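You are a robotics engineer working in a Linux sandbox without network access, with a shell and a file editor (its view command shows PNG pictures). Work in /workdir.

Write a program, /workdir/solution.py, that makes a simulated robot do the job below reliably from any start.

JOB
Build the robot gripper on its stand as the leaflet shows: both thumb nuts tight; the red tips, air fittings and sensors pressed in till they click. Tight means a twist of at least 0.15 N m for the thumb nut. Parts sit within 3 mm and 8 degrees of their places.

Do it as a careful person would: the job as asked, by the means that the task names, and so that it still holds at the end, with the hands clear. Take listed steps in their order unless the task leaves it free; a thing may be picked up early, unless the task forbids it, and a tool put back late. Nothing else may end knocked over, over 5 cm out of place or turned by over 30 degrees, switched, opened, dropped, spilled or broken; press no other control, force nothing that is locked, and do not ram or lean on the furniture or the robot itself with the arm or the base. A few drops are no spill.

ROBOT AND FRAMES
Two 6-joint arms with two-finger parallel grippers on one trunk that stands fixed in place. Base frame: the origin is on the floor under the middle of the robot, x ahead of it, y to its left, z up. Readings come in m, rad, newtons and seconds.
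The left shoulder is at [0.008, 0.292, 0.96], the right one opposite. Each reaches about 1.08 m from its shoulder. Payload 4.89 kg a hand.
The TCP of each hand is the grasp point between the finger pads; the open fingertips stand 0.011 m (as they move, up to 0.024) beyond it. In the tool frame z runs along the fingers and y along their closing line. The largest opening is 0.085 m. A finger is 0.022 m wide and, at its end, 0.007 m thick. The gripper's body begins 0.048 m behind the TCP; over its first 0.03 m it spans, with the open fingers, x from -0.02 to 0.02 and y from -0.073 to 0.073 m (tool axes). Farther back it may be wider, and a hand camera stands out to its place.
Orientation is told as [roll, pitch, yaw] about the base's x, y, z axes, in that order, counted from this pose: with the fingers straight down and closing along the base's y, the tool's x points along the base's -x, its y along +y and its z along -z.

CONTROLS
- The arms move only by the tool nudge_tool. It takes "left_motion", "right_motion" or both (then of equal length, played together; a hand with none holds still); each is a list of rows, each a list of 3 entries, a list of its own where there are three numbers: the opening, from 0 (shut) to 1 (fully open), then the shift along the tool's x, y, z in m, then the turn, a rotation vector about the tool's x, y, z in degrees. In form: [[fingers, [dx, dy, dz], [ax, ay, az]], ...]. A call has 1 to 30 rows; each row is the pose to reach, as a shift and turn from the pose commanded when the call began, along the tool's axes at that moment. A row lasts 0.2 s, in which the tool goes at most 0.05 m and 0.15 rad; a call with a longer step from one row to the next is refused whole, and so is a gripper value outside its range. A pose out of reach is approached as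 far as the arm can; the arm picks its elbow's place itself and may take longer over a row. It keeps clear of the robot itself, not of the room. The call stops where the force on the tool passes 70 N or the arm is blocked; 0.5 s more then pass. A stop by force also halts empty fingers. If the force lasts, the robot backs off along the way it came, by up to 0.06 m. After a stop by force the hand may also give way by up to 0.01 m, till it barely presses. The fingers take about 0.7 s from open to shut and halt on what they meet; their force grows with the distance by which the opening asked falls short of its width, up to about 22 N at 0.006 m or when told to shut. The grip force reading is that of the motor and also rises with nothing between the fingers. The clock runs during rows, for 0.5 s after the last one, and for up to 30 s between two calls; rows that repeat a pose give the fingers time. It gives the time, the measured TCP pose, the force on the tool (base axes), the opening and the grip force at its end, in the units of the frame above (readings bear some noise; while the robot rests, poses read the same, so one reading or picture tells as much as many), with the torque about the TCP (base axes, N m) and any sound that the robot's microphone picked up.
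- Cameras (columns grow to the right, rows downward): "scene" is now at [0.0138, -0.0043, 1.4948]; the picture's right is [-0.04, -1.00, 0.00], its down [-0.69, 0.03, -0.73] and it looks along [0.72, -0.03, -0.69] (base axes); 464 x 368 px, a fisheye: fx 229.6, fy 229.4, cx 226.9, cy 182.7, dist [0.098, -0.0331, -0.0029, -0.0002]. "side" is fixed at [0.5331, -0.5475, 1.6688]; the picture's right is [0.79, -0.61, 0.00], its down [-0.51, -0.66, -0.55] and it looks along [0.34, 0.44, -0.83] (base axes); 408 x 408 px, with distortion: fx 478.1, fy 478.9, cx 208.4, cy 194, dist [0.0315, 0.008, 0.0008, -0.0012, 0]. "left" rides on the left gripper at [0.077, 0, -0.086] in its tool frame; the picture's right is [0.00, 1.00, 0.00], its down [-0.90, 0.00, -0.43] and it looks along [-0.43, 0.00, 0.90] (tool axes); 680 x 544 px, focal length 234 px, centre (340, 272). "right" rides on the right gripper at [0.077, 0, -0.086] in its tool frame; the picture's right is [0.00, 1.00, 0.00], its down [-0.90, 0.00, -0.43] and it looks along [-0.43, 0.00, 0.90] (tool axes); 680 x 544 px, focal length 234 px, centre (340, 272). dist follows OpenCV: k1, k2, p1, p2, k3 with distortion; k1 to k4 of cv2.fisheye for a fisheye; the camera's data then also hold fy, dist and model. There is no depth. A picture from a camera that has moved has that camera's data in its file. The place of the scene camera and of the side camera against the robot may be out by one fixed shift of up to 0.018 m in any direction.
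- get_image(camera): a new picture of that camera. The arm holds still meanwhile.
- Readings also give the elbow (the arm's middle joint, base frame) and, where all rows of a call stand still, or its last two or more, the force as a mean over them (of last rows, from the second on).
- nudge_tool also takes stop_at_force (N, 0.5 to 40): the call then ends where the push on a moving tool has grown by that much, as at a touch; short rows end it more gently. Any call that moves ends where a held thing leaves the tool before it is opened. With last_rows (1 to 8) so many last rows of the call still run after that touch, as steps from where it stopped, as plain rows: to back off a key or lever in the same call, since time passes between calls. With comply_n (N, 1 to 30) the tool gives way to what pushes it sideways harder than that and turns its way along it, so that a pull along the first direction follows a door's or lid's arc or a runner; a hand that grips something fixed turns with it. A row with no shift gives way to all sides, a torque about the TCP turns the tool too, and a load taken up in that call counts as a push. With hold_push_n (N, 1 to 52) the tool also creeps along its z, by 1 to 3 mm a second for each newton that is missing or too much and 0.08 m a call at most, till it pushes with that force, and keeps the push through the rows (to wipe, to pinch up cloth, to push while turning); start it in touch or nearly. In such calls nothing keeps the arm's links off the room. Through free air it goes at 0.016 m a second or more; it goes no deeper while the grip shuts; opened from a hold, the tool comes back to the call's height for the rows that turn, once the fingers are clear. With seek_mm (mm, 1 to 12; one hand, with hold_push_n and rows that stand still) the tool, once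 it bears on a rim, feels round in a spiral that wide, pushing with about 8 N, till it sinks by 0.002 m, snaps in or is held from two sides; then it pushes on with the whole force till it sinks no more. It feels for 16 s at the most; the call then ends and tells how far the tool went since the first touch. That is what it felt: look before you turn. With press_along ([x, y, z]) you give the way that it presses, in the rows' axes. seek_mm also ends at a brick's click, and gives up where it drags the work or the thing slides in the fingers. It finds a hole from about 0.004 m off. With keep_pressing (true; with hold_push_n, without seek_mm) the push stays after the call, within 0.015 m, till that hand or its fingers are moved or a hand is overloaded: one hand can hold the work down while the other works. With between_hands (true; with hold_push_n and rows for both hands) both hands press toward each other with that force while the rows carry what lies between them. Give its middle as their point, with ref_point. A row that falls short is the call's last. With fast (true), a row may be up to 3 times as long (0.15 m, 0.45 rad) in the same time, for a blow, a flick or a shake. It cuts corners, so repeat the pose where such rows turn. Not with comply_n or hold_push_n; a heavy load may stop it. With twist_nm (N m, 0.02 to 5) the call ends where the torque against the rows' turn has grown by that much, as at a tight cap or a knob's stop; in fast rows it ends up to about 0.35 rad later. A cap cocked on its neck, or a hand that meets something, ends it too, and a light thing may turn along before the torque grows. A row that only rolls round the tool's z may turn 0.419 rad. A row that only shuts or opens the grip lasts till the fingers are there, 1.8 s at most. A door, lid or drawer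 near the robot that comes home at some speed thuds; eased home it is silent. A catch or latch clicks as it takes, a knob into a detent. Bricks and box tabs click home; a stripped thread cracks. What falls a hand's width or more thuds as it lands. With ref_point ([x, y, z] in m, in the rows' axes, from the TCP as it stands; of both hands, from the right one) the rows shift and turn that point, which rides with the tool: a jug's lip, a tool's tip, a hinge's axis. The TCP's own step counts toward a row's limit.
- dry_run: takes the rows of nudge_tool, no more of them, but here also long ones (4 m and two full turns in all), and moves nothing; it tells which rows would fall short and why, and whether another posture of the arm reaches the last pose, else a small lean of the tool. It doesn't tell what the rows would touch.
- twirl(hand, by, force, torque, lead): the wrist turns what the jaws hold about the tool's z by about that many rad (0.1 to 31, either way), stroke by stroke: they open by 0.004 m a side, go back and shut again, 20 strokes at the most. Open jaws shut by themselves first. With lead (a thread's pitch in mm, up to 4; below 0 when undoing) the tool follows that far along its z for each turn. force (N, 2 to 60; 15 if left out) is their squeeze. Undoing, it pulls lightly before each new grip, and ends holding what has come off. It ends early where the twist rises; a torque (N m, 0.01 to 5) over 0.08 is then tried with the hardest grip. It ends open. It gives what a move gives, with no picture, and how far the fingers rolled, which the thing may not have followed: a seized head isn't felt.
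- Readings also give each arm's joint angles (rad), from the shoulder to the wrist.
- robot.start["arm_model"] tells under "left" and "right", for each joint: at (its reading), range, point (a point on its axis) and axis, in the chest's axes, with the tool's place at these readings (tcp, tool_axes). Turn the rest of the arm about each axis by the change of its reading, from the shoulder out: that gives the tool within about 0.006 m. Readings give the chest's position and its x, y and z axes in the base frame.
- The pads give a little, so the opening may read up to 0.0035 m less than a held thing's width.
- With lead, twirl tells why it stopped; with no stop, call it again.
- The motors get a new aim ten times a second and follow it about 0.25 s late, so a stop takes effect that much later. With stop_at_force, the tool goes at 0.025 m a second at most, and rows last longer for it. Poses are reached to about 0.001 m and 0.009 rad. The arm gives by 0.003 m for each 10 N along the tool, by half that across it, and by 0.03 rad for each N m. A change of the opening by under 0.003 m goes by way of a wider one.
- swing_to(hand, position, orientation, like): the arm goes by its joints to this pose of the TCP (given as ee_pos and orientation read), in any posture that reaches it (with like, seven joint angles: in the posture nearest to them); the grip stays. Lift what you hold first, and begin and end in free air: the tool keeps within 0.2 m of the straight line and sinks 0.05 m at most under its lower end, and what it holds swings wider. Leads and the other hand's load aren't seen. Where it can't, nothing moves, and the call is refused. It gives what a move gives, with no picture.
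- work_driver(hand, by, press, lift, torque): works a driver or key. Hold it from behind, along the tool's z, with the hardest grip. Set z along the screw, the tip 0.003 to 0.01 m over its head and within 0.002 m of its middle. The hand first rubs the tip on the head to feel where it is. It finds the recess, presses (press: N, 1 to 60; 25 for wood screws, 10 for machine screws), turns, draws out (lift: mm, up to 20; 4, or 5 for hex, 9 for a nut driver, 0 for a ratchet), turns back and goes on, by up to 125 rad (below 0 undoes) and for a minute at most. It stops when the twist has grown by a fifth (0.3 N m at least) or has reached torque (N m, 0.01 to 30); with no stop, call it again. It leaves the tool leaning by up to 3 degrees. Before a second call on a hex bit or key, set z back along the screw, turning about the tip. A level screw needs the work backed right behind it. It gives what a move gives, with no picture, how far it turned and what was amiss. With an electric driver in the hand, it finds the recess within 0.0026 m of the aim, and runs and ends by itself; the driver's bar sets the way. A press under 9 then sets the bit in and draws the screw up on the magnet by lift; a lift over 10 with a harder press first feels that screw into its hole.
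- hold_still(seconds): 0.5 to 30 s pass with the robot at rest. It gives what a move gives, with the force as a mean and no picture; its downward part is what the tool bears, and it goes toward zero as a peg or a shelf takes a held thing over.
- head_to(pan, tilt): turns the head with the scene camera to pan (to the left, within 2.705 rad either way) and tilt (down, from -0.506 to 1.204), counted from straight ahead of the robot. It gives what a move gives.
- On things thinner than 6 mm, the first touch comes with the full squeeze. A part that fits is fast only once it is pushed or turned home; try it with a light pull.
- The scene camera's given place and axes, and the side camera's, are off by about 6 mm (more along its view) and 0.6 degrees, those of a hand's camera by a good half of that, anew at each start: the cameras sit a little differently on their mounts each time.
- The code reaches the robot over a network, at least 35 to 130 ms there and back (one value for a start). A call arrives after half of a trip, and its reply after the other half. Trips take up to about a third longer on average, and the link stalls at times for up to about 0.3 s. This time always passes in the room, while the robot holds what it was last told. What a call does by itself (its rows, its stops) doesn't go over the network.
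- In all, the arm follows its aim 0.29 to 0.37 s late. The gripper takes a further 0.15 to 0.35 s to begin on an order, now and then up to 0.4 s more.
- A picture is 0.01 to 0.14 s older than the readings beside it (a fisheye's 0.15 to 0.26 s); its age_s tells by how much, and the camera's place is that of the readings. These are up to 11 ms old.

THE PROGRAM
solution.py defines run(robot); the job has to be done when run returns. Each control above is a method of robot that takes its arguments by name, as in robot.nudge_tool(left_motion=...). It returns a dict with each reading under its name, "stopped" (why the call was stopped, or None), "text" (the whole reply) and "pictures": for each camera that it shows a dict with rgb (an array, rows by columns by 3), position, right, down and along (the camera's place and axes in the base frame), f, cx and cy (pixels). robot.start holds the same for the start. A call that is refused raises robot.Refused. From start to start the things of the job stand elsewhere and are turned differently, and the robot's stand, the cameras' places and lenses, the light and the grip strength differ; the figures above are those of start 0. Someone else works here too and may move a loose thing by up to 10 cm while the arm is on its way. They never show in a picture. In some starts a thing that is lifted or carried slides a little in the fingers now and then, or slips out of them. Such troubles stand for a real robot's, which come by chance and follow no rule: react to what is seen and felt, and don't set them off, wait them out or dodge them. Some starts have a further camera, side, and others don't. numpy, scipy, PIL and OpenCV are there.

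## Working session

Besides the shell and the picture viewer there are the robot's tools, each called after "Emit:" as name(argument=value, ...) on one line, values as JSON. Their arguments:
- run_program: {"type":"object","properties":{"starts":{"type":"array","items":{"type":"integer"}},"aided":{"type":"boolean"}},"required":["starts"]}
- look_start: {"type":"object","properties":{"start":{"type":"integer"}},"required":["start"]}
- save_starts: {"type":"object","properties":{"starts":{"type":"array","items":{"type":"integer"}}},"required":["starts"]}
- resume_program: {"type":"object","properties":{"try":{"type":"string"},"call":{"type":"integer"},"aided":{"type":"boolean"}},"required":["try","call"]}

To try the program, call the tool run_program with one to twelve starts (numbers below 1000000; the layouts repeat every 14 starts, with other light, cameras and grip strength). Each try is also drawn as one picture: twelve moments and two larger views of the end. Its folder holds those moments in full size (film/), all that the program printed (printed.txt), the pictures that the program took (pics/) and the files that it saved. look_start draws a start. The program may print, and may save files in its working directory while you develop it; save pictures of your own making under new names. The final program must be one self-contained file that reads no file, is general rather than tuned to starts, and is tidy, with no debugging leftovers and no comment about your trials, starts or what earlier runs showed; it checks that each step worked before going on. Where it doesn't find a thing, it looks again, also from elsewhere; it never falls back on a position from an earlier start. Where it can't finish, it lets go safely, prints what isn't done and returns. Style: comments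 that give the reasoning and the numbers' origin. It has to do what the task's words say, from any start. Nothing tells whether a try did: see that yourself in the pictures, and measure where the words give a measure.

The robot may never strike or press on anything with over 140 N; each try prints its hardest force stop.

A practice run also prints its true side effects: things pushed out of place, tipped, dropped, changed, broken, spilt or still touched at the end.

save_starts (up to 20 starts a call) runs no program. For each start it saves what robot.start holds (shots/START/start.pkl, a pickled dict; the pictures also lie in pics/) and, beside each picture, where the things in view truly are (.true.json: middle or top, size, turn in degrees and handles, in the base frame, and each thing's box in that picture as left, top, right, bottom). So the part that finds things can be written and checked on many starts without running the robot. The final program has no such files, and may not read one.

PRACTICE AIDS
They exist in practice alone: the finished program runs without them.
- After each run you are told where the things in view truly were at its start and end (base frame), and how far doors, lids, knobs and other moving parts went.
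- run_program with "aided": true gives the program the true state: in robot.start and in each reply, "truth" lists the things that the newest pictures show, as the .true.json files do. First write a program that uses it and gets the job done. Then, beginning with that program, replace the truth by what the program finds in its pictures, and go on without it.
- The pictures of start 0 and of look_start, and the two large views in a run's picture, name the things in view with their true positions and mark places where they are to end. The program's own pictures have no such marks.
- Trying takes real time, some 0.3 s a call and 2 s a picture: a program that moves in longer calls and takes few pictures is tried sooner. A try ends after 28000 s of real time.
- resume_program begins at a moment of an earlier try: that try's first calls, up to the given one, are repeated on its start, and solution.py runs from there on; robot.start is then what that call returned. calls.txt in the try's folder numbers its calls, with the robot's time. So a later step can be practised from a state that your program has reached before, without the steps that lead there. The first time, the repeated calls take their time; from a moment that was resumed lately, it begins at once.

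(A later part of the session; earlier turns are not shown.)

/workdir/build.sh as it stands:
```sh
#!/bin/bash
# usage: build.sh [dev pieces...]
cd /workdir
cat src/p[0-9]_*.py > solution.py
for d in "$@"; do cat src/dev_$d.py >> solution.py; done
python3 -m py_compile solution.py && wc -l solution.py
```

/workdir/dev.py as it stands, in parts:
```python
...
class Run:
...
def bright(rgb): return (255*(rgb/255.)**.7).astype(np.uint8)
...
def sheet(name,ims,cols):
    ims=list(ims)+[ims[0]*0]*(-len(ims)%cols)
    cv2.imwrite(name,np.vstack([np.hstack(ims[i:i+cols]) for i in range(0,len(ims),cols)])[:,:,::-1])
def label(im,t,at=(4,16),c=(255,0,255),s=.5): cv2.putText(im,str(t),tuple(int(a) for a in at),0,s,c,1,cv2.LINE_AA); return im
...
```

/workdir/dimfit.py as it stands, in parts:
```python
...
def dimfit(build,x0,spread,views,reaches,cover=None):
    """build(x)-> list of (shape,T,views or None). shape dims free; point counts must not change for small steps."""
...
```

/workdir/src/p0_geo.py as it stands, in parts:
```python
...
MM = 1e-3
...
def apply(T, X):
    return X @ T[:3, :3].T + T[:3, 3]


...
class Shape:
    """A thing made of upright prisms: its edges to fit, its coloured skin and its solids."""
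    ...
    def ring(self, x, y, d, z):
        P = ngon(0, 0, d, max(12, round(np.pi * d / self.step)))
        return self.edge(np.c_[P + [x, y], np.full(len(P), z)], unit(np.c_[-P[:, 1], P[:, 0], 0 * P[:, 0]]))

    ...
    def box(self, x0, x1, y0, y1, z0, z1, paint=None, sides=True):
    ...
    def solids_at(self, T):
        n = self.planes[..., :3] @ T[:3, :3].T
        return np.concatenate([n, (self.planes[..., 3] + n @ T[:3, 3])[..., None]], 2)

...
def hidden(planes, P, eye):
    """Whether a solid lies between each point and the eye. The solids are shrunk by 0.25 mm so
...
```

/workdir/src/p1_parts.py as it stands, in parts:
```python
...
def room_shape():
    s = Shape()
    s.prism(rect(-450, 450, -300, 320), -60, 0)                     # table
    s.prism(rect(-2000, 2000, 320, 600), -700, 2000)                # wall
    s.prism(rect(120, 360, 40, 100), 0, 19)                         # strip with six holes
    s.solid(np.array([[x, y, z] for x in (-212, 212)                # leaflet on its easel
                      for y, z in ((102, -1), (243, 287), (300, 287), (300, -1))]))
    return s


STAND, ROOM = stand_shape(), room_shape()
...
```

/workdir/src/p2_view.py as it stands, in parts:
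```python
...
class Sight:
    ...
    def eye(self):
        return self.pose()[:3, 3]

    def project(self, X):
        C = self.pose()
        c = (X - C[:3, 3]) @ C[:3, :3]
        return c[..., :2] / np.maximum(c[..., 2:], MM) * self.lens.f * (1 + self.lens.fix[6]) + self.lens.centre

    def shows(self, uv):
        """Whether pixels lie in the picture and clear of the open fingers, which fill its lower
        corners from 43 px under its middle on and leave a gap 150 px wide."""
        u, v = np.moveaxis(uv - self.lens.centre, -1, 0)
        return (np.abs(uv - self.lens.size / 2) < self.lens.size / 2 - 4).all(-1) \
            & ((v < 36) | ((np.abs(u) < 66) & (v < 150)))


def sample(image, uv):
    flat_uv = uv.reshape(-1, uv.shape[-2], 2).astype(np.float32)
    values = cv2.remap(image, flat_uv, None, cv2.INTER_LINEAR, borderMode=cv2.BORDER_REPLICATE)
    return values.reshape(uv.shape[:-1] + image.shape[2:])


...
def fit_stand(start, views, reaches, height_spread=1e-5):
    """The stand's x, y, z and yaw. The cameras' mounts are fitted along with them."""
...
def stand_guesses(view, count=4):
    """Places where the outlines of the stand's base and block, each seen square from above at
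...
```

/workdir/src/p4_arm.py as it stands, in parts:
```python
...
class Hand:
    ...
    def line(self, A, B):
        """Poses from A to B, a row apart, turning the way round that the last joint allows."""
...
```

```bash
cd /workdir && cat >> dev.py <<'E'
def mosaic(r,z=0.,res=1.2,views=None):
    xs=np.arange(-450,450,res); ys=np.arange(350,-280,-res); X,Y=np.meshgrid(xs,ys); P=apply(r.stand,np.dstack([X,Y,0*X+z])*MM)
    best=np.full(X.shape,1e9); out=np.zeros(X.shape+(3,),np.uint8); leaf=ROOM.solids_at(r.stand)[3:]
    for v in views or r:
        uv=v.project(P); d=norm(P-v.eye(),axis=2); c=d**2/(v.eye()[2]-.74); c[~v.shows(uv)]=1e9
        h=hidden(leaf,P[::6,::6].reshape(-1,3),v.eye()).reshape(P[::6,::6].shape[:2]); c+=cv2.resize(h.astype(np.uint8),X.shape[::-1],interpolation=0)*5
        k=c<best; best[k]=c[k]; out[k]=sample(bright(v.rgb),uv)[k]
    return out
E
cat > t7.py <<'E'
from dev import *
ims=[]
for n in sys.argv[1:]:
    r=Run(f'0*_start{n}'); im=mosaic(r,res=1.)
    for x in range(-400,401,100):
        for y in range(-200,301,100): cv2.drawMarker(im,(x+450,350-y),(255,0,255),cv2.MARKER_CROSS,7)
    ims.append(label(im,n))
sheet('v/a.png',ims,2)
E
python3 t7.py 0 7 8 10
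```

```text
(no output)
```

View /workdir/v/a.png

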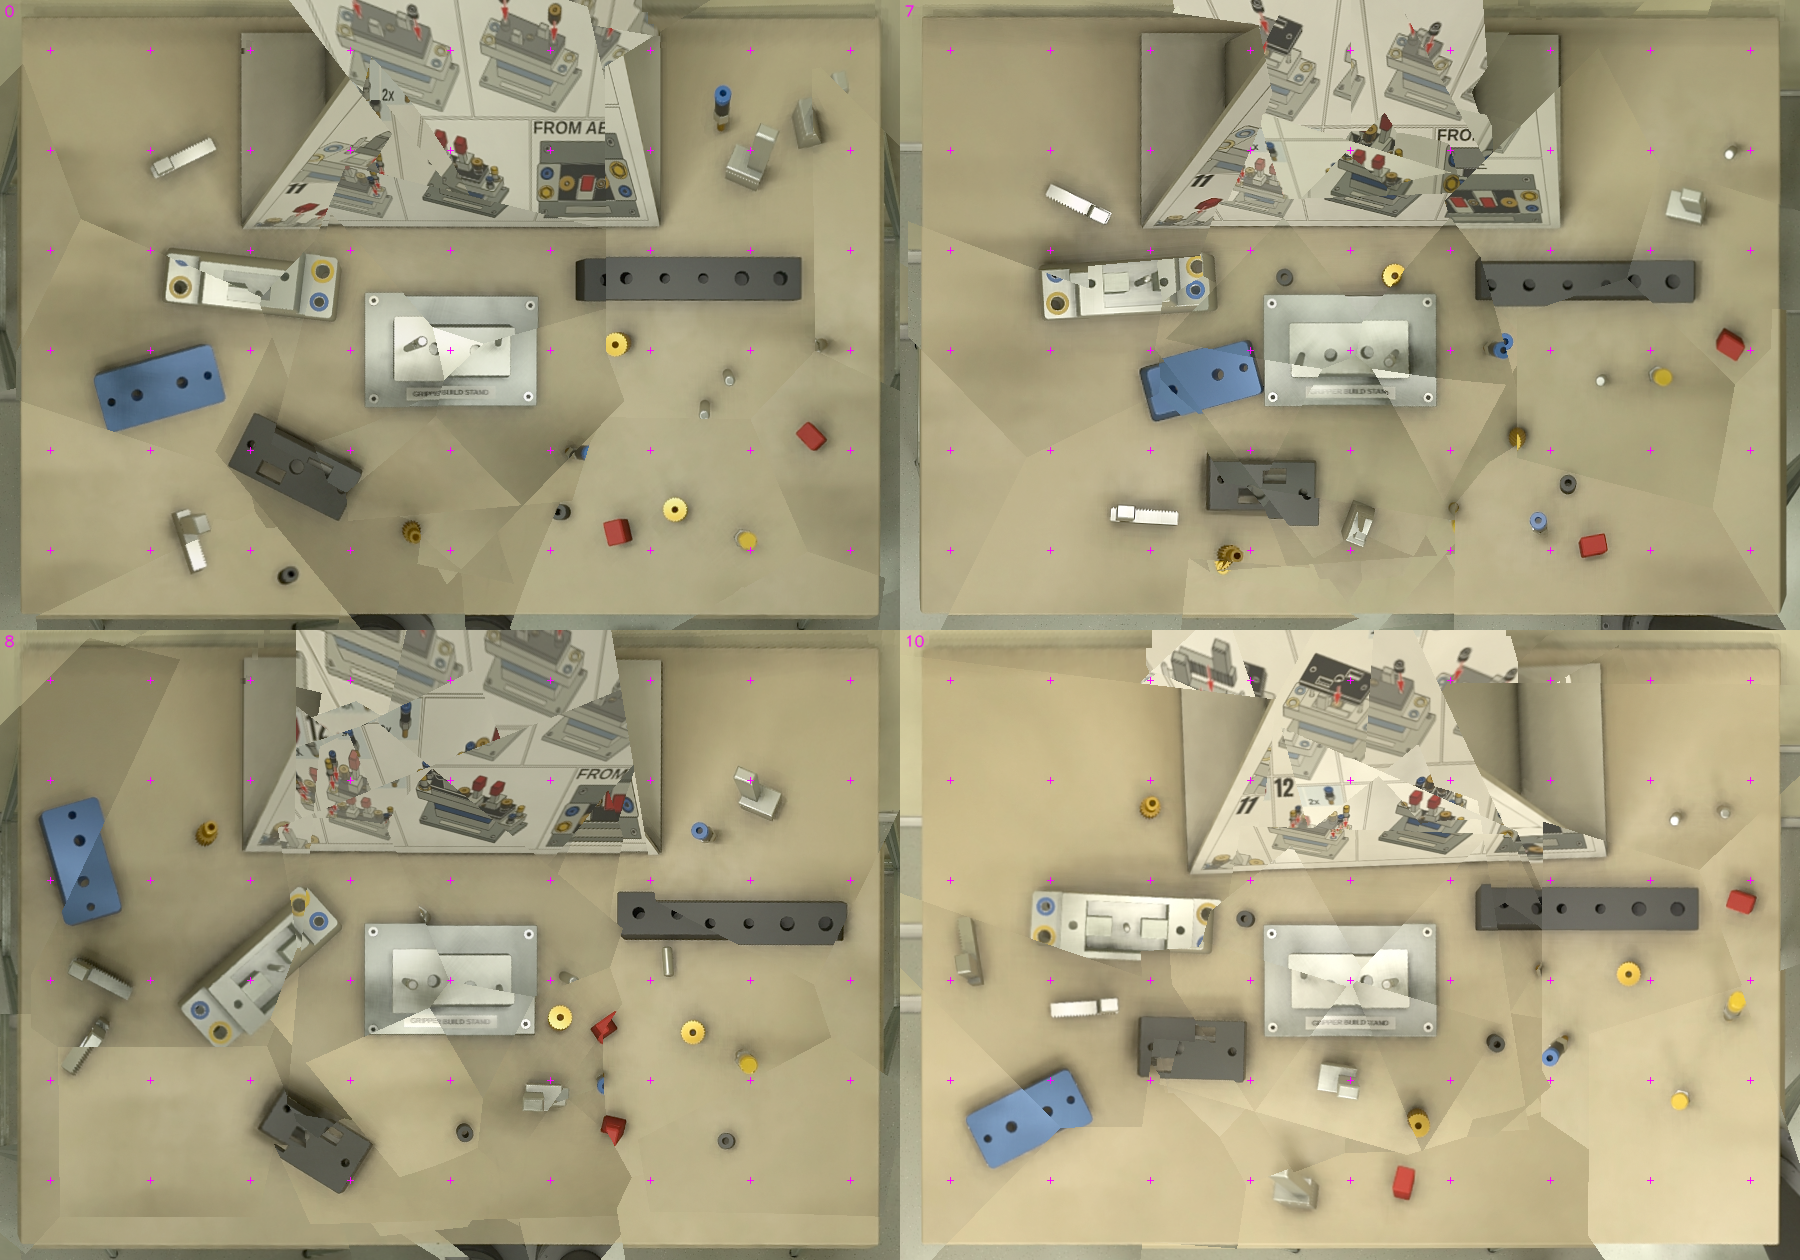

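```bash
cd /workdir && cat > t6.py <<'E'
from dimfit import *
import sys
def leaf(d):
    x0,x1,y0,y1,z1=d; s=Shape(9.7)
    return s.line([x0,y0,3],[x0,y1,z1]).line([x1,y0,3],[x1,y1,z1]).line([x0,y1,z1],[x1,y1,z1]).line([x0,y0,1],[x1,y0,1])
def strip(d):
    s=Shape(3.3).box(*d[:4],0,d[4],sides=False)
    for x,dd in zip(d[5:11],d[11:17]): s.ring(x,70,dd,d[4])
    return s
for n in sys.argv[1:]:
    r=Run(f'0*_start{n}'); V=list(r); T=r.stand
    R=[dimfit(lambda x:[(leaf(x),T,None)],d,[10]*len(d),V,[8,5,3,2]) for d in [[-208,208,124,y,z] for y in (225,240,255) for z in (265,280)]]
    print(max(R,key=lambda r:r[1]))
    print(dimfit(lambda x:[(strip(x),T,None)],[128,345,50,90,17,146,182,218,254,290,326,11,11,8,8,13,13],[5]*17,V,[8,5,3,2,2],cover=ROOM.solids_at(T)[3:]))
E
python3 t6.py 0 7; sed -i 's/for x in (-212, 212)   /for x in (-212, 262)   /; s/rect(120, 360, 40, 100)/rect(120, 400, 30, 100)/' src/p1_parts.py; ./build.sh log survey
```

```text
(array([-210.145,  210.242,  124.683,  266.126,  266.529]), np.float64(0.6286734186205057))
(array([125.162, 344.827,  49.69 ,  89.676,  16.629, 144.801, 180.802, 216.843, 252.936, 288.976, 325.07 ,  10.495,  10.38 ,   8.322,   8.327,  12.436,  12.546]), np.float64(0.8070855575799766))
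(array([-210.409,  209.951,  124.31 ,  268.666,  267.422]), np.float64(0.6574375785106563))
(array([125.215, 344.568,  50.068,  89.997,  16.327, 145.062, 181.063, 216.928, 253.007, 289.028, 324.972,  10.837,  10.788,   8.486,   8.578,  12.634,  12.671]), np.float64(0.8283466365661578))
737 solution.py
```

Emit:
run_program(starts=[1,2,3,4,5,6,9,11,12,13])

```text
start 1: the program ran to its end; ended at 112 s after 54 calls; force stops 0; side effects: none; picture: runs/010_start1/film.png
truly, at the start (base frame, m): adapter plate middle [0.663, 0.104, 0.747], turned -103.0 degrees; gripper housing middle [0.866, 0.324, 0.758], turned -89.0 degrees; pinion middle [1.102, 0.39, 0.75], turned 127.0 degrees; cover plate middle [0.685, 0.25, 0.756], turned -103.0 degrees; short dowel middle [0.725, -0.153, 0.754], turned -160.0 degrees; toothed rack middle [0.747, 0.403, 0.757], turned -178.0 degrees; spacer collar middle [0.975, -0.176, 0.744], turned -108.0 degrees; gripper finger middle [0.68, 0.001, 0.77], turned 37.0 degrees; short dowel middle [0.816, 0.018, 0.754], turned 94.0 degrees; toothed rack middle [0.913, 0.449, 0.757], turned -17.0 degrees; spacer collar middle [0.736, -0.195, 0.744], turned -50.0 degrees; gripper finger middle [1.014, -0.24, 0.77], turned 101.0 degrees; thumb nut middle [0.921, 0.098, 0.749], turned -66.0 degrees; finger tip middle [0.777, 0.221, 0.751], turned -43.0 degrees; air fitting middle [0.804, -0.1, 0.759], turned 86.0 degrees; jaw sensor middle [0.801, -0.053, 0.764], turned 103.0 degrees
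truly, at the end (base frame, m): adapter plate middle [0.663, 0.104, 0.747], turned -103.0 degrees; gripper housing middle [0.866, 0.324, 0.758], turned -89.0 degrees; pinion middle [1.102, 0.39, 0.75], turned 127.0 degrees; cover plate middle [0.685, 0.25, 0.756], turned -103.0 degrees; short dowel middle [0.725, -0.153, 0.754], turned -160.0 degrees; toothed rack middle [0.747, 0.403, 0.757], turned -178.0 degrees; spacer collar middle [0.975, -0.176, 0.744], turned -108.0 degrees; gripper finger middle [0.68, 0.001, 0.77], turned 37.0 degrees; short dowel middle [0.816, 0.018, 0.754], turned 94.0 degrees; toothed rack middle [0.913, 0.449, 0.757], turned -17.0 degrees; spacer collar middle [0.736, -0.195, 0.744], turned -50.0 degrees; gripper finger middle [1.014, -0.24, 0.77], turned 101.0 degrees; thumb nut middle [0.921, 0.098, 0.749], turned -66.0 degrees; finger tip middle [0.777, 0.221, 0.751], turned -43.0 degrees; air fitting middle [0.804, -0.1, 0.759], turned 86.0 degrees; jaw sensor middle [0.801, -0.053, 0.764], turned 103.0 degrees
right 6 [ 0.8549  0.11    0.74   -1.5695] 0.84 [ 0.002   0.0004  0.0023 -0.001  -0.0016 -0.0025  0.003 ] 17
left 6 [ 0.8548  0.11    0.74   -1.5715] 0.83 [ 0.0019  0.0003 -0.004  -0.0056  0.0087 -0.0031  0.0018] 19
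112.0 24

start 2: the program ran to its end; ended at 92 s after 50 calls; force stops 0; side effects: none; picture: runs/010_start2/film.png
truly, at the start (base frame, m): adapter plate middle [0.809, 0.224, 0.747], turned -91.0 degrees; gripper housing middle [0.924, 0.26, 0.758], turned -88.0 degrees; pinion middle [0.972, 0.432, 0.75], turned 171.0 degrees; cover plate middle [0.735, 0.19, 0.756], turned -90.0 degrees; short dowel middle [0.714, -0.289, 0.754], turned 82.0 degrees; toothed rack middle [0.641, 0.264, 0.757], turned -14.0 degrees; spacer collar middle [0.657, 0.186, 0.744], turned 65.0 degrees; gripper finger middle [0.779, 0.004, 0.77], turned -122.0 degrees; short dowel middle [0.846, -0.161, 0.754], turned 124.0 degrees; toothed rack middle [1.036, 0.362, 0.757], turned -45.0 degrees; spacer collar middle [0.709, -0.197, 0.744], turned -85.0 degrees; gripper finger middle [0.835, -0.094, 0.77], turned 98.0 degrees; thumb nut middle [0.689, -0.1, 0.749], turned 3.0 degrees; finger tip middle [0.776, -0.15, 0.751], turned -101.0 degrees; air fitting middle [0.954, -0.125, 0.759], turned -178.0 degrees; jaw sensor middle [0.924, 0.042, 0.764], turned 111.0 degrees
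truly, at the end (base frame, m): adapter plate middle [0.809, 0.224, 0.747], turned -91.0 degrees; gripper housing middle [0.924, 0.26, 0.758], turned -88.0 degrees; pinion middle [0.972, 0.432, 0.75], turned 171.0 degrees; cover plate middle [0.735, 0.19, 0.756], turned -90.0 degrees; short dowel middle [0.714, -0.289, 0.754], turned 82.0 degrees; toothed rack middle [0.641, 0.264, 0.757], turned -14.0 degrees; spacer collar middle [0.657, 0.186, 0.744], turned 65.0 degrees; gripper finger middle [0.779, 0.004, 0.77], turned -122.0 degrees; short dowel middle [0.846, -0.161, 0.754], turned 124.0 degrees; toothed rack middle [1.036, 0.362, 0.757], turned -45.0 degrees; spacer collar middle [0.709, -0.197, 0.744], turned -85.0 degrees; gripper finger middle [0.835, -0.094, 0.77], turned 98.0 degrees; thumb nut middle [0.689, -0.1, 0.749], turned 3.0 degrees; finger tip middle [0.776, -0.15, 0.751], turned -101.0 degrees; air fitting middle [0.954, -0.125, 0.759], turned -178.0 degrees; jaw sensor middle [0.924, 0.042, 0.764], turned 111.0 degrees
right 6 [ 0.8549  0.0598  0.74   -1.5754] 0.83 [ 0.0024  0.0001 -0.0014  0.0056  0.0006  0.0039  0.0022] 16
left 6 [ 0.855   0.0599  0.74   -1.5659] 0.81 [-0.0008 -0.0014  0.0031  0.0031  0.0014 -0.0015 -0.002 ] 19
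91.5 24

start 3: the program ran to its end; ended at 99 s after 52 calls; force stops 0; side effects: none; picture: runs/010_start3/film.png
truly, at the start (base frame, m): adapter plate middle [1.04, 0.487, 0.747], turned 63.0 degrees; gripper housing middle [0.903, 0.392, 0.758], turned -103.0 degrees; pinion middle [0.917, 0.524, 0.75], turned 79.0 degrees; cover plate middle [0.763, 0.327, 0.756], turned -61.0 degrees; short dowel middle [0.671, 0.017, 0.754], turned 103.0 degrees; toothed rack middle [0.677, 0.362, 0.757], turned 98.0 degrees; spacer collar middle [1.064, -0.103, 0.744], turned 9.0 degrees; gripper finger middle [0.684, 0.133, 0.77], turned -154.0 degrees; short dowel middle [0.94, 0.068, 0.754], turned -34.0 degrees; toothed rack middle [0.828, 0.534, 0.757], turned 7.0 degrees; spacer collar middle [0.73, -0.163, 0.744], turned -157.0 degrees; gripper finger middle [0.746, 0.184, 0.77], turned -127.0 degrees; thumb nut middle [0.748, 0.064, 0.749], turned 55.0 degrees; finger tip middle [0.797, -0.155, 0.751], turned 168.0 degrees; air fitting middle [0.859, -0.145, 0.759], turned 140.0 degrees; jaw sensor middle [0.881, -0.021, 0.764], turned -59.0 degrees
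truly, at the end (base frame, m): adapter plate middle [1.04, 0.487, 0.747], turned 63.0 degrees; gripper housing middle [0.903, 0.392, 0.758], turned -103.0 degrees; pinion middle [0.917, 0.524, 0.75], turned 79.0 degrees; cover plate middle [0.763, 0.327, 0.756], turned -61.0 degrees; short dowel middle [0.671, 0.017, 0.754], turned 103.0 degrees; toothed rack middle [0.677, 0.362, 0.757], turned 98.0 degrees; spacer collar middle [1.064, -0.103, 0.744], turned 9.0 degrees; gripper finger middle [0.684, 0.133, 0.77], turned -154.0 degrees; short dowel middle [0.94, 0.068, 0.754], turned -34.0 degrees; toothed rack middle [0.828, 0.534, 0.757], turned 7.0 degrees; spacer collar middle [0.73, -0.163, 0.744], turned -157.0 degrees; gripper finger middle [0.746, 0.184, 0.77], turned -127.0 degrees; thumb nut middle [0.748, 0.064, 0.749], turned 55.0 degrees; finger tip middle [0.797, -0.155, 0.751], turned 168.0 degrees; air fitting middle [0.859, -0.145, 0.759], turned 140.0 degrees; jaw sensor middle [0.881, -0.021, 0.764], turned -59.0 degrees
right 6 [ 0.8548  0.1598  0.74   -1.5729] 0.77 [-0.0038  0.0006  0.0014 -0.0003  0.0055  0.0004  0.0036] 17
left 6 [ 0.8549  0.16    0.74   -1.5682] 0.82 [-0.001  -0.0012  0.0098  0.0039 -0.001   0.0018 -0.0014] 19
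98.3 24

start 4: the program ran to its end; ended at 45 s after 12 calls; force stops 0; side effects: none; picture: runs/010_start4/film.png
truly, at the start (base frame, m): adapter plate middle [0.841, 0.18, 0.747], turned 79.0 degrees; gripper housing middle [0.928, 0.311, 0.758], turned -169.0 degrees; pinion middle [0.798, 0.28, 0.75], turned -36.0 degrees; cover plate middle [0.732, 0.145, 0.756], turned -85.0 degrees; short dowel middle [0.738, -0.379, 0.754], turned -110.0 degrees; toothed rack middle [0.711, 0.243, 0.757], turned -173.0 degrees; spacer collar middle [0.7, 0.021, 0.744], turned 118.0 degrees; gripper finger middle [0.932, -0.038, 0.77], turned -42.0 degrees; short dowel middle [1.001, -0.233, 0.754], turned -6.0 degrees; toothed rack middle [0.744, 0.35, 0.757], turned -93.0 degrees; spacer collar middle [1.003, -0.276, 0.744], turned -161.0 degrees; gripper finger middle [0.721, -0.116, 0.77], turned -175.0 degrees; thumb nut middle [0.695, -0.193, 0.749], turned -3.0 degrees; finger tip middle [0.781, -0.001, 0.751], turned -17.0 degrees; air fitting middle [0.743, -0.297, 0.759], turned 28.0 degrees; jaw sensor middle [0.847, -0.157, 0.764], turned 158.0 degrees
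truly, at the end (base frame, m): adapter plate middle [0.841, 0.18, 0.747], turned 79.0 degrees; gripper housing middle [0.928, 0.311, 0.758], turned -169.0 degrees; pinion middle [0.798, 0.28, 0.75], turned -36.0 degrees; cover plate middle [0.732, 0.145, 0.756], turned -85.0 degrees; short dowel middle [0.738, -0.379, 0.754], turned -110.0 degrees; toothed rack middle [0.711, 0.243, 0.757], turned -173.0 degrees; spacer collar middle [0.7, 0.021, 0.744], turned 118.0 degrees; gripper finger middle [0.932, -0.038, 0.77], turned -42.0 degrees; short dowel middle [1.001, -0.233, 0.754], turned -6.0 degrees; toothed rack middle [0.744, 0.35, 0.757], turned -93.0 degrees; spacer collar middle [1.003, -0.276, 0.744], turned -161.0 degrees; gripper finger middle [0.721, -0.116, 0.77], turned -175.0 degrees; thumb nut middle [0.695, -0.193, 0.749], turned -3.0 degrees; finger tip middle [0.781, -0.001, 0.751], turned -17.0 degrees; air fitting middle [0.743, -0.297, 0.759], turned 28.0 degrees; jaw sensor middle [0.847, -0.157, 0.764], turned 158.0 degrees
Traceback (most recent call last):
  File "solution.py", line 723, in run
    first = cell.find_stand(); LOG['stand0'] = cell.stand; LOG['first']=[v.n for v in first]
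  File "solution.py", line 640, in find_stand
    raise Trouble("the stand was not found")
<run_path>.Trouble: the stand was not found

start 5: the program ran to its end; ended at 91 s after 50 calls; force stops 0; side effects: none; picture: runs/010_start5/film.png
truly, at the start (base frame, m): adapter plate middle [0.841, 0.261, 0.747], turned -93.0 degrees; gripper housing middle [0.924, 0.259, 0.758], turned -89.0 degrees; pinion middle [1.082, 0.297, 0.75], turned -50.0 degrees; cover plate middle [0.687, 0.199, 0.756], turned -114.0 degrees; short dowel middle [0.717, -0.105, 0.754], turned 10.0 degrees; toothed rack middle [0.833, 0.352, 0.757], turned -16.0 degrees; spacer collar middle [1.094, -0.225, 0.744], turned 162.0 degrees; gripper finger middle [0.762, -0.154, 0.77], turned -45.0 degrees; short dowel middle [0.75, -0.026, 0.754], turned -107.0 degrees; toothed rack middle [0.753, 0.392, 0.757], turned 173.0 degrees; spacer collar middle [0.711, 0.051, 0.744], turned 138.0 degrees; gripper finger middle [0.85, -0.115, 0.77], turned -112.0 degrees; thumb nut middle [0.682, -0.089, 0.749], turned 71.0 degrees; finger tip middle [0.69, -0.204, 0.751], turned 166.0 degrees; air fitting middle [0.813, -0.208, 0.759], turned 136.0 degrees; jaw sensor middle [0.701, -0.139, 0.764], turned 119.0 degrees
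truly, at the end (base frame, m): adapter plate middle [0.841, 0.261, 0.747], turned -93.0 degrees; gripper housing middle [0.924, 0.259, 0.758], turned -89.0 degrees; pinion middle [1.082, 0.297, 0.75], turned -50.0 degrees; cover plate middle [0.687, 0.199, 0.756], turned -114.0 degrees; short dowel middle [0.717, -0.105, 0.754], turned 10.0 degrees; toothed rack middle [0.833, 0.352, 0.757], turned -16.0 degrees; spacer collar middle [1.094, -0.225, 0.744], turned 162.0 degrees; gripper finger middle [0.762, -0.154, 0.77], turned -45.0 degrees; short dowel middle [0.75, -0.026, 0.754], turned -107.0 degrees; toothed rack middle [0.753, 0.392, 0.757], turned 173.0 degrees; spacer collar middle [0.711, 0.051, 0.744], turned 138.0 degrees; gripper finger middle [0.85, -0.115, 0.77], turned -112.0 degrees; thumb nut middle [0.682, -0.089, 0.749], turned 71.0 degrees; finger tip middle [0.69, -0.204, 0.751], turned 166.0 degrees; air fitting middle [0.813, -0.208, 0.759], turned 136.0 degrees; jaw sensor middle [0.701, -0.139, 0.764], turned 119.0 degrees
right 6 [ 0.8549  0.0599  0.74   -1.5749] 0.85 [-0.001  -0.0012 -0.0056  0.0049 -0.0061  0.0081  0.0004] 17
left 6 [ 0.8549  0.0601  0.74   -1.5668] 0.82 [ 0.0018  0.001   0.0059  0.0021  0.0008 -0.0057  0.004 ] 20
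90.7 24

start 6: the program ran to its end; ended at 102 s after 52 calls; force stops 0; side effects: none; picture: runs/010_start6/film.png
truly, at the start (base frame, m): adapter plate middle [0.728, 0.326, 0.747], turned -44.0 degrees; gripper housing middle [0.921, 0.264, 0.758], turned -98.0 degrees; pinion middle [0.718, -0.096, 0.75], turned -93.0 degrees; cover plate middle [0.736, 0.152, 0.756], turned -97.0 degrees; short dowel middle [0.821, 0.106, 0.754], turned 120.0 degrees; toothed rack middle [0.833, 0.241, 0.757], turned -59.0 degrees; spacer collar middle [0.731, 0.039, 0.744], turned 14.0 degrees; gripper finger middle [0.854, -0.111, 0.77], turned -55.0 degrees; short dowel middle [0.869, -0.3, 0.754], turned 145.0 degrees; toothed rack middle [1.071, 0.324, 0.757], turned 49.0 degrees; spacer collar middle [0.778, -0.148, 0.744], turned -96.0 degrees; gripper finger middle [0.781, -0.192, 0.77], turned 132.0 degrees; thumb nut middle [0.783, 0.057, 0.749], turned 158.0 degrees; finger tip middle [0.864, -0.172, 0.751], turned -119.0 degrees; air fitting middle [0.735, -0.027, 0.759], turned -105.0 degrees; jaw sensor middle [0.751, -0.292, 0.764], turned 153.0 degrees
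truly, at the end (base frame, m): adapter plate middle [0.728, 0.326, 0.747], turned -44.0 degrees; gripper housing middle [0.921, 0.264, 0.758], turned -98.0 degrees; pinion middle [0.718, -0.096, 0.75], turned -93.0 degrees; cover plate middle [0.736, 0.152, 0.756], turned -97.0 degrees; short dowel middle [0.821, 0.106, 0.754], turned 120.0 degrees; toothed rack middle [0.833, 0.241, 0.757], turned -59.0 degrees; spacer collar middle [0.731, 0.039, 0.744], turned 14.0 degrees; gripper finger middle [0.854, -0.111, 0.77], turned -55.0 degrees; short dowel middle [0.869, -0.3, 0.754], turned 145.0 degrees; toothed rack middle [1.071, 0.324, 0.757], turned 49.0 degrees; spacer collar middle [0.778, -0.148, 0.744], turned -96.0 degrees; gripper finger middle [0.781, -0.192, 0.77], turned 132.0 degrees; thumb nut middle [0.783, 0.057, 0.749], turned 158.0 degrees; finger tip middle [0.864, -0.172, 0.751], turned -119.0 degrees; air fitting middle [0.735, -0.027, 0.759], turned -105.0 degrees; jaw sensor middle [0.751, -0.292, 0.764], turned 153.0 degrees
right 6 [ 0.8548  0.01    0.74   -1.5714] 0.81 [ 0.0004 -0.0016  0.0055  0.0005 -0.0021 -0.0008  0.0017] 17
left 6 [ 0.8549  0.01    0.74   -1.5711] 0.84 [-0.0025  0.0024  0.0004 -0.0006  0.0025  0.0025  0.0021] 20
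101.5 24

start 9: the program ran to its end; ended at 112 s after 54 calls; force stops 0; side effects: none; picture: runs/010_start9/film.png
truly, at the start (base frame, m): adapter plate middle [0.882, 0.278, 0.747], turned 79.0 degrees; gripper housing middle [0.972, 0.302, 0.758], turned -89.0 degrees; pinion middle [0.835, 0.054, 0.75], turned -131.0 degrees; cover plate middle [0.789, 0.279, 0.756], turned -82.0 degrees; short dowel middle [0.833, 0.011, 0.754], turned 94.0 degrees; toothed rack middle [0.89, 0.443, 0.757], turned -20.0 degrees; spacer collar middle [0.759, 0.159, 0.744], turned -27.0 degrees; gripper finger middle [0.905, -0.142, 0.77], turned -25.0 degrees; short dowel middle [0.753, 0.08, 0.754], turned 77.0 degrees; toothed rack middle [0.7, 0.361, 0.757], turned 57.0 degrees; spacer collar middle [0.841, 0.129, 0.744], turned -76.0 degrees; gripper finger middle [0.692, 0.142, 0.77], turned 149.0 degrees; thumb nut middle [0.748, -0.058, 0.749], turned -49.0 degrees; finger tip middle [0.83, -0.029, 0.751], turned 59.0 degrees; air fitting middle [0.743, 0.031, 0.759], turned 160.0 degrees; jaw sensor middle [0.783, 0.037, 0.764], turned -132.0 degrees
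truly, at the end (base frame, m): adapter plate middle [0.882, 0.278, 0.747], turned 79.0 degrees; gripper housing middle [0.972, 0.302, 0.758], turned -89.0 degrees; pinion middle [0.835, 0.054, 0.75], turned -131.0 degrees; cover plate middle [0.789, 0.279, 0.756], turned -82.0 degrees; short dowel middle [0.833, 0.011, 0.754], turned 94.0 degrees; toothed rack middle [0.89, 0.443, 0.757], turned -20.0 degrees; spacer collar middle [0.759, 0.159, 0.744], turned -27.0 degrees; gripper finger middle [0.905, -0.142, 0.77], turned -25.0 degrees; short dowel middle [0.753, 0.08, 0.754], turned 77.0 degrees; toothed rack middle [0.7, 0.361, 0.757], turned 57.0 degrees; spacer collar middle [0.841, 0.129, 0.744], turned -76.0 degrees; gripper finger middle [0.692, 0.142, 0.77], turned 149.0 degrees; thumb nut middle [0.748, -0.058, 0.749], turned -49.0 degrees; finger tip middle [0.83, -0.029, 0.751], turned 59.0 degrees; air fitting middle [0.743, 0.031, 0.759], turned 160.0 degrees; jaw sensor middle [0.783, 0.037, 0.764], turned -132.0 degrees
right 6 [ 0.9049  0.11    0.74   -1.5693] 0.75 [-0.0002  0.0004 -0.003  -0.0048 -0.0033  0.0046  0.0046] 17
left 6 [ 0.9049  0.1101  0.74   -1.5668] 0.83 [ 0.0004 -0.0025 -0.0024  0.005   0.0085  0.003   0.0017] 19
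111.4 24

start 11: the program ran to its end; ended at 104 s after 51 calls; force stops 0; side effects: none; picture: runs/010_start11/film.png
truly, at the start (base frame, m): adapter plate middle [0.764, 0.332, 0.747], turned -166.0 degrees; gripper housing middle [0.925, 0.215, 0.758], turned -92.0 degrees; pinion middle [0.744, -0.091, 0.75], turned -179.0 degrees; cover plate middle [0.712, 0.151, 0.756], turned -95.0 degrees; short dowel middle [0.913, -0.081, 0.754], turned -93.0 degrees; toothed rack middle [0.897, 0.363, 0.757], turned -119.0 degrees; spacer collar middle [0.788, -0.009, 0.744], turned 105.0 degrees; gripper finger middle [0.862, -0.112, 0.77], turned -173.0 degrees; short dowel middle [0.808, -0.303, 0.754], turned 26.0 degrees; toothed rack middle [1.0, 0.294, 0.757], turned -98.0 degrees; spacer collar middle [0.664, -0.057, 0.744], turned 86.0 degrees; gripper finger middle [1.055, -0.327, 0.77], turned 129.0 degrees; thumb nut middle [0.785, 0.155, 0.749], turned -117.0 degrees; finger tip middle [1.014, -0.383, 0.751], turned 71.0 degrees; air fitting middle [0.854, -0.198, 0.759], turned 36.0 degrees; jaw sensor middle [0.742, -0.371, 0.764], turned 103.0 degrees
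truly, at the end (base frame, m): adapter plate middle [0.764, 0.332, 0.747], turned -166.0 degrees; gripper housing middle [0.925, 0.215, 0.758], turned -92.0 degrees; pinion middle [0.744, -0.091, 0.75], turned -179.0 degrees; cover plate middle [0.712, 0.151, 0.756], turned -95.0 degrees; short dowel middle [0.913, -0.081, 0.754], turned -93.0 degrees; toothed rack middle [0.897, 0.363, 0.757], turned -119.0 degrees; spacer collar middle [0.788, -0.009, 0.744], turned 105.0 degrees; gripper finger middle [0.862, -0.112, 0.77], turned -173.0 degrees; short dowel middle [0.808, -0.303, 0.754], turned 26.0 degrees; toothed rack middle [1.0, 0.294, 0.757], turned -98.0 degrees; spacer collar middle [0.664, -0.057, 0.744], turned 86.0 degrees; gripper finger middle [1.055, -0.327, 0.77], turned 129.0 degrees; thumb nut middle [0.785, 0.155, 0.749], turned -117.0 degrees; finger tip middle [1.014, -0.383, 0.751], turned 71.0 degrees; air fitting middle [0.854, -0.198, 0.759], turned 36.0 degrees; jaw sensor middle [0.742, -0.371, 0.764], turned 103.0 degrees
right 6 [ 0.8549  0.01    0.74   -1.5711] 0.83 [-0.0027 -0.     -0.0012 -0.      0.     -0.0001  0.0029] 17
left 6 [ 0.8549  0.0101  0.74   -1.5723] 0.71 [-0.0022  0.0014  0.0076  0.0007  0.0029  0.0015 -0.002 ] 20
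103.5 24

start 12: the program ran to its end; ended at 45 s after 12 calls; force stops 0; side effects: none; picture: runs/010_start12/film.png
truly, at the start (base frame, m): adapter plate middle [0.847, 0.206, 0.747], turned -96.0 degrees; gripper housing middle [0.785, 0.32, 0.758], turned -1.0 degrees; pinion middle [0.94, 0.433, 0.75], turned 109.0 degrees; cover plate middle [0.696, 0.117, 0.756], turned -105.0 degrees; short dowel middle [0.871, -0.173, 0.754], turned -60.0 degrees; toothed rack middle [0.743, 0.417, 0.757], turned 11.0 degrees; spacer collar middle [1.023, -0.295, 0.744], turned -44.0 degrees; gripper finger middle [0.828, -0.166, 0.77], turned -18.0 degrees; short dowel middle [0.858, -0.038, 0.754], turned 72.0 degrees; toothed rack middle [0.872, 0.43, 0.757], turned -137.0 degrees; spacer collar middle [0.792, 0.005, 0.744], turned 44.0 degrees; gripper finger middle [0.942, 0.109, 0.77], turned -157.0 degrees; thumb nut middle [0.678, -0.195, 0.749], turned 110.0 degrees; finger tip middle [0.635, -0.146, 0.751], turned -62.0 degrees; air fitting middle [0.67, -0.074, 0.759], turned -151.0 degrees; jaw sensor middle [0.641, -0.255, 0.764], turned 133.0 degrees
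truly, at the end (base frame, m): adapter plate middle [0.847, 0.206, 0.747], turned -96.0 degrees; gripper housing middle [0.785, 0.32, 0.758], turned -1.0 degrees; pinion middle [0.94, 0.433, 0.75], turned 109.0 degrees; cover plate middle [0.696, 0.117, 0.756], turned -105.0 degrees; short dowel middle [0.871, -0.173, 0.754], turned -60.0 degrees; toothed rack middle [0.743, 0.417, 0.757], turned 11.0 degrees; spacer collar middle [1.023, -0.295, 0.744], turned -44.0 degrees; gripper finger middle [0.828, -0.166, 0.77], turned -18.0 degrees; short dowel middle [0.858, -0.038, 0.754], turned 72.0 degrees; toothed rack middle [0.872, 0.43, 0.757], turned -137.0 degrees; spacer collar middle [0.792, 0.005, 0.744], turned 44.0 degrees; gripper finger middle [0.942, 0.109, 0.77], turned -157.0 degrees; thumb nut middle [0.678, -0.195, 0.749], turned 110.0 degrees; finger tip middle [0.635, -0.146, 0.751], turned -62.0 degrees; air fitting middle [0.67, -0.074, 0.759], turned -151.0 degrees; jaw sensor middle [0.641, -0.255, 0.764], turned 133.0 degrees
Traceback (most recent call last):
  File "solution.py", line 723, in run
    first = cell.find_stand(); LOG['stand0'] = cell.stand; LOG['first']=[v.n for v in first]
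  File "solution.py", line 640, in find_stand
    raise Trouble("the stand was not found")
<run_path>.Trouble: the stand was not found

start 13: the program ran to its end; ended at 105 s after 52 calls; force stops 0; side effects: none; picture: runs/010_start13/film.png
truly, at the start (base frame, m): adapter plate middle [0.798, 0.264, 0.747], turned -24.0 degrees; gripper housing middle [0.923, 0.245, 0.758], turned -88.0 degrees; pinion middle [1.096, 0.277, 0.75], turned -22.0 degrees; cover plate middle [0.733, 0.121, 0.756], turned -90.0 degrees; short dowel middle [0.78, 0.014, 0.754], turned -149.0 degrees; toothed rack middle [0.816, 0.37, 0.757], turned 156.0 degrees; spacer collar middle [0.857, -0.096, 0.744], turned -136.0 degrees; gripper finger middle [0.845, -0.167, 0.77], turned -160.0 degrees; short dowel middle [0.906, -0.086, 0.754], turned -172.0 degrees; toothed rack middle [1.034, 0.3, 0.757], turned -172.0 degrees; spacer collar middle [1.04, -0.308, 0.744], turned 10.0 degrees; gripper finger middle [0.644, -0.139, 0.77], turned -176.0 degrees; thumb nut middle [0.677, 0.076, 0.749], turned -77.0 degrees; finger tip middle [0.662, -0.043, 0.751], turned 67.0 degrees; air fitting middle [0.903, 0.101, 0.759], turned -30.0 degrees; jaw sensor middle [1.032, -0.353, 0.764], turned -124.0 degrees
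truly, at the end (base frame, m): adapter plate middle [0.798, 0.264, 0.747], turned -24.0 degrees; gripper housing middle [0.923, 0.245, 0.758], turned -88.0 degrees; pinion middle [1.096, 0.277, 0.75], turned -22.0 degrees; cover plate middle [0.733, 0.121, 0.756], turned -90.0 degrees; short dowel middle [0.78, 0.014, 0.754], turned -149.0 degrees; toothed rack middle [0.816, 0.37, 0.757], turned 156.0 degrees; spacer collar middle [0.857, -0.096, 0.744], turned -136.0 degrees; gripper finger middle [0.845, -0.167, 0.77], turned -160.0 degrees; short dowel middle [0.906, -0.086, 0.754], turned -172.0 degrees; toothed rack middle [1.034, 0.3, 0.757], turned -172.0 degrees; spacer collar middle [1.04, -0.308, 0.744], turned 10.0 degrees; gripper finger middle [0.644, -0.139, 0.77], turned -176.0 degrees; thumb nut middle [0.677, 0.076, 0.749], turned -77.0 degrees; finger tip middle [0.662, -0.043, 0.751], turned 67.0 degrees; air fitting middle [0.903, 0.101, 0.759], turned -30.0 degrees; jaw sensor middle [1.032, -0.353, 0.764], turned -124.0 degrees
right 6 [ 0.855  0.01   0.74  -1.574] 0.87 [ 0.002  -0.0004  0.0047  0.0053 -0.0005  0.0006  0.0012] 17
left 6 [ 0.8549  0.0102  0.74   -1.5697] 0.76 [ 0.002  -0.0015 -0.0037  0.0068 -0.0057 -0.0091  0.0047] 20
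104.7 24
```

```bash
cd /workdir
cat > t8.py <<'E'
from dev import *
ims=[]
for n,tr in ((4,(.855,.01)),(12,(.855,.06)),(0,(.855,-.04)),(9,(.905,.11)),(10,(.7883,.0745))):
    r=Run(f'0*_start{n}'); V=[r[0],r[1]]
    for v in V:
        for g in stand_guesses(v,3):
            for w in V: w.lens.fix=np.zeros(7)
            x,f=fit_stand(g,V,[6,4,3,2,2]); print(n,g,x,round(f,2))
        if n in (4,12): ims.append(bright(v.rgb))
sheet('v/a.png',ims,2)
E
python3 t8.py
```

```text
4 [ 0.723  0.132  0.74  -1.518] [ 0.717  0.136  0.74  -1.479] 0.29
4 [ 0.858  0.012  0.74  -1.571] [ 0.844 -0.001  0.74  -1.583] 0.62
4 [ 0.903 -0.252  0.74  -1.571] [ 0.918 -0.254  0.74  -1.585] 0.44
4 [ 0.87   0.015  0.74  -1.571] [ 0.859  0.001  0.74  -1.578] 0.42
4 [ 0.843  0.186  0.74  -1.728] [ 0.834  0.19   0.74  -1.654] 0.2
4 [ 0.87  -0.003  0.74  -1.623] [ 0.884 -0.01   0.74  -1.58 ] 0.4
12 [ 0.846  0.057  0.74  -1.571] [ 0.853  0.058  0.74  -1.563] 0.63
12 [ 0.681  0.105  0.74  -1.833] [ 0.694  0.095  0.74  -1.843] 0.28
12 [ 1.032 -0.105  0.74  -3.037] [ 1.028 -0.104  0.74  -3.033] 0.37
12 [ 0.849  0.063  0.74  -1.571] [ 0.854  0.058  0.74  -1.566] 0.64
12 [ 0.822  0.207  0.74  -1.571] [ 0.834  0.211  0.74  -1.601] 0.37
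12 [ 0.777  0.315  0.74  -3.142] [ 0.787  0.319  0.74  -3.163] 0.38
0 [ 0.852 -0.039  0.74  -1.571] [ 0.843 -0.042  0.74  -1.577] 0.73
0 [ 0.732  0.102  0.74  -2.042] [ 0.738  0.106  0.74  -2.038] 0.29
0 [ 0.897 -0.324  0.74  -1.571] [ 0.895 -0.323  0.74  -1.559] 0.38
0 [ 0.849 -0.042  0.74  -1.571] [ 0.843 -0.042  0.74  -1.58 ] 0.72
0 [ 0.846 -0.027  0.74  -1.571] [ 0.84  -0.038  0.74  -1.567] 0.59
0 [ 0.846 -0.057  0.74  -1.571] [ 0.842 -0.055  0.74  -1.61 ] 0.51
9 [ 0.903  0.108  0.74  -1.571] [ 0.9    0.109  0.74  -1.569] 0.79
9 [ 0.774  0.258  0.74  -1.414] [ 0.78   0.248  0.74  -1.407] 0.26
9 [ 0.903  0.123  0.74  -1.571] [ 0.901  0.11   0.74  -1.566] 0.67
9 [ 0.9    0.105  0.74  -1.571] [ 0.9    0.108  0.74  -1.57 ] 0.79
9 [ 0.903  0.09   0.74  -1.571] [ 0.901  0.107  0.74  -1.571] 0.69
9 [ 0.9    0.12   0.74  -1.571] [ 0.9    0.111  0.74  -1.567] 0.67
10 [ 0.789  0.075  0.74  -2.356] [ 0.782  0.073  0.74  -2.356] 0.72
10 [ 0.777  0.063  0.74  -2.356] [ 0.777  0.064  0.74  -2.358] 0.67
10 [ 0.798  0.063  0.74  -2.409] [ 0.783  0.072  0.74  -2.371] 0.55
10 [ 0.783  0.072  0.74  -2.356] [ 0.782  0.073  0.74  -2.356] 0.72
10 [ 0.894  0.384  0.74  -1.937] [ 0.908  0.39   0.74  -1.898] 0.3
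10 [ 0.615 -0.153  0.74  -2.356] [ 0.628 -0.156  0.74  -2.359] 0.28
```

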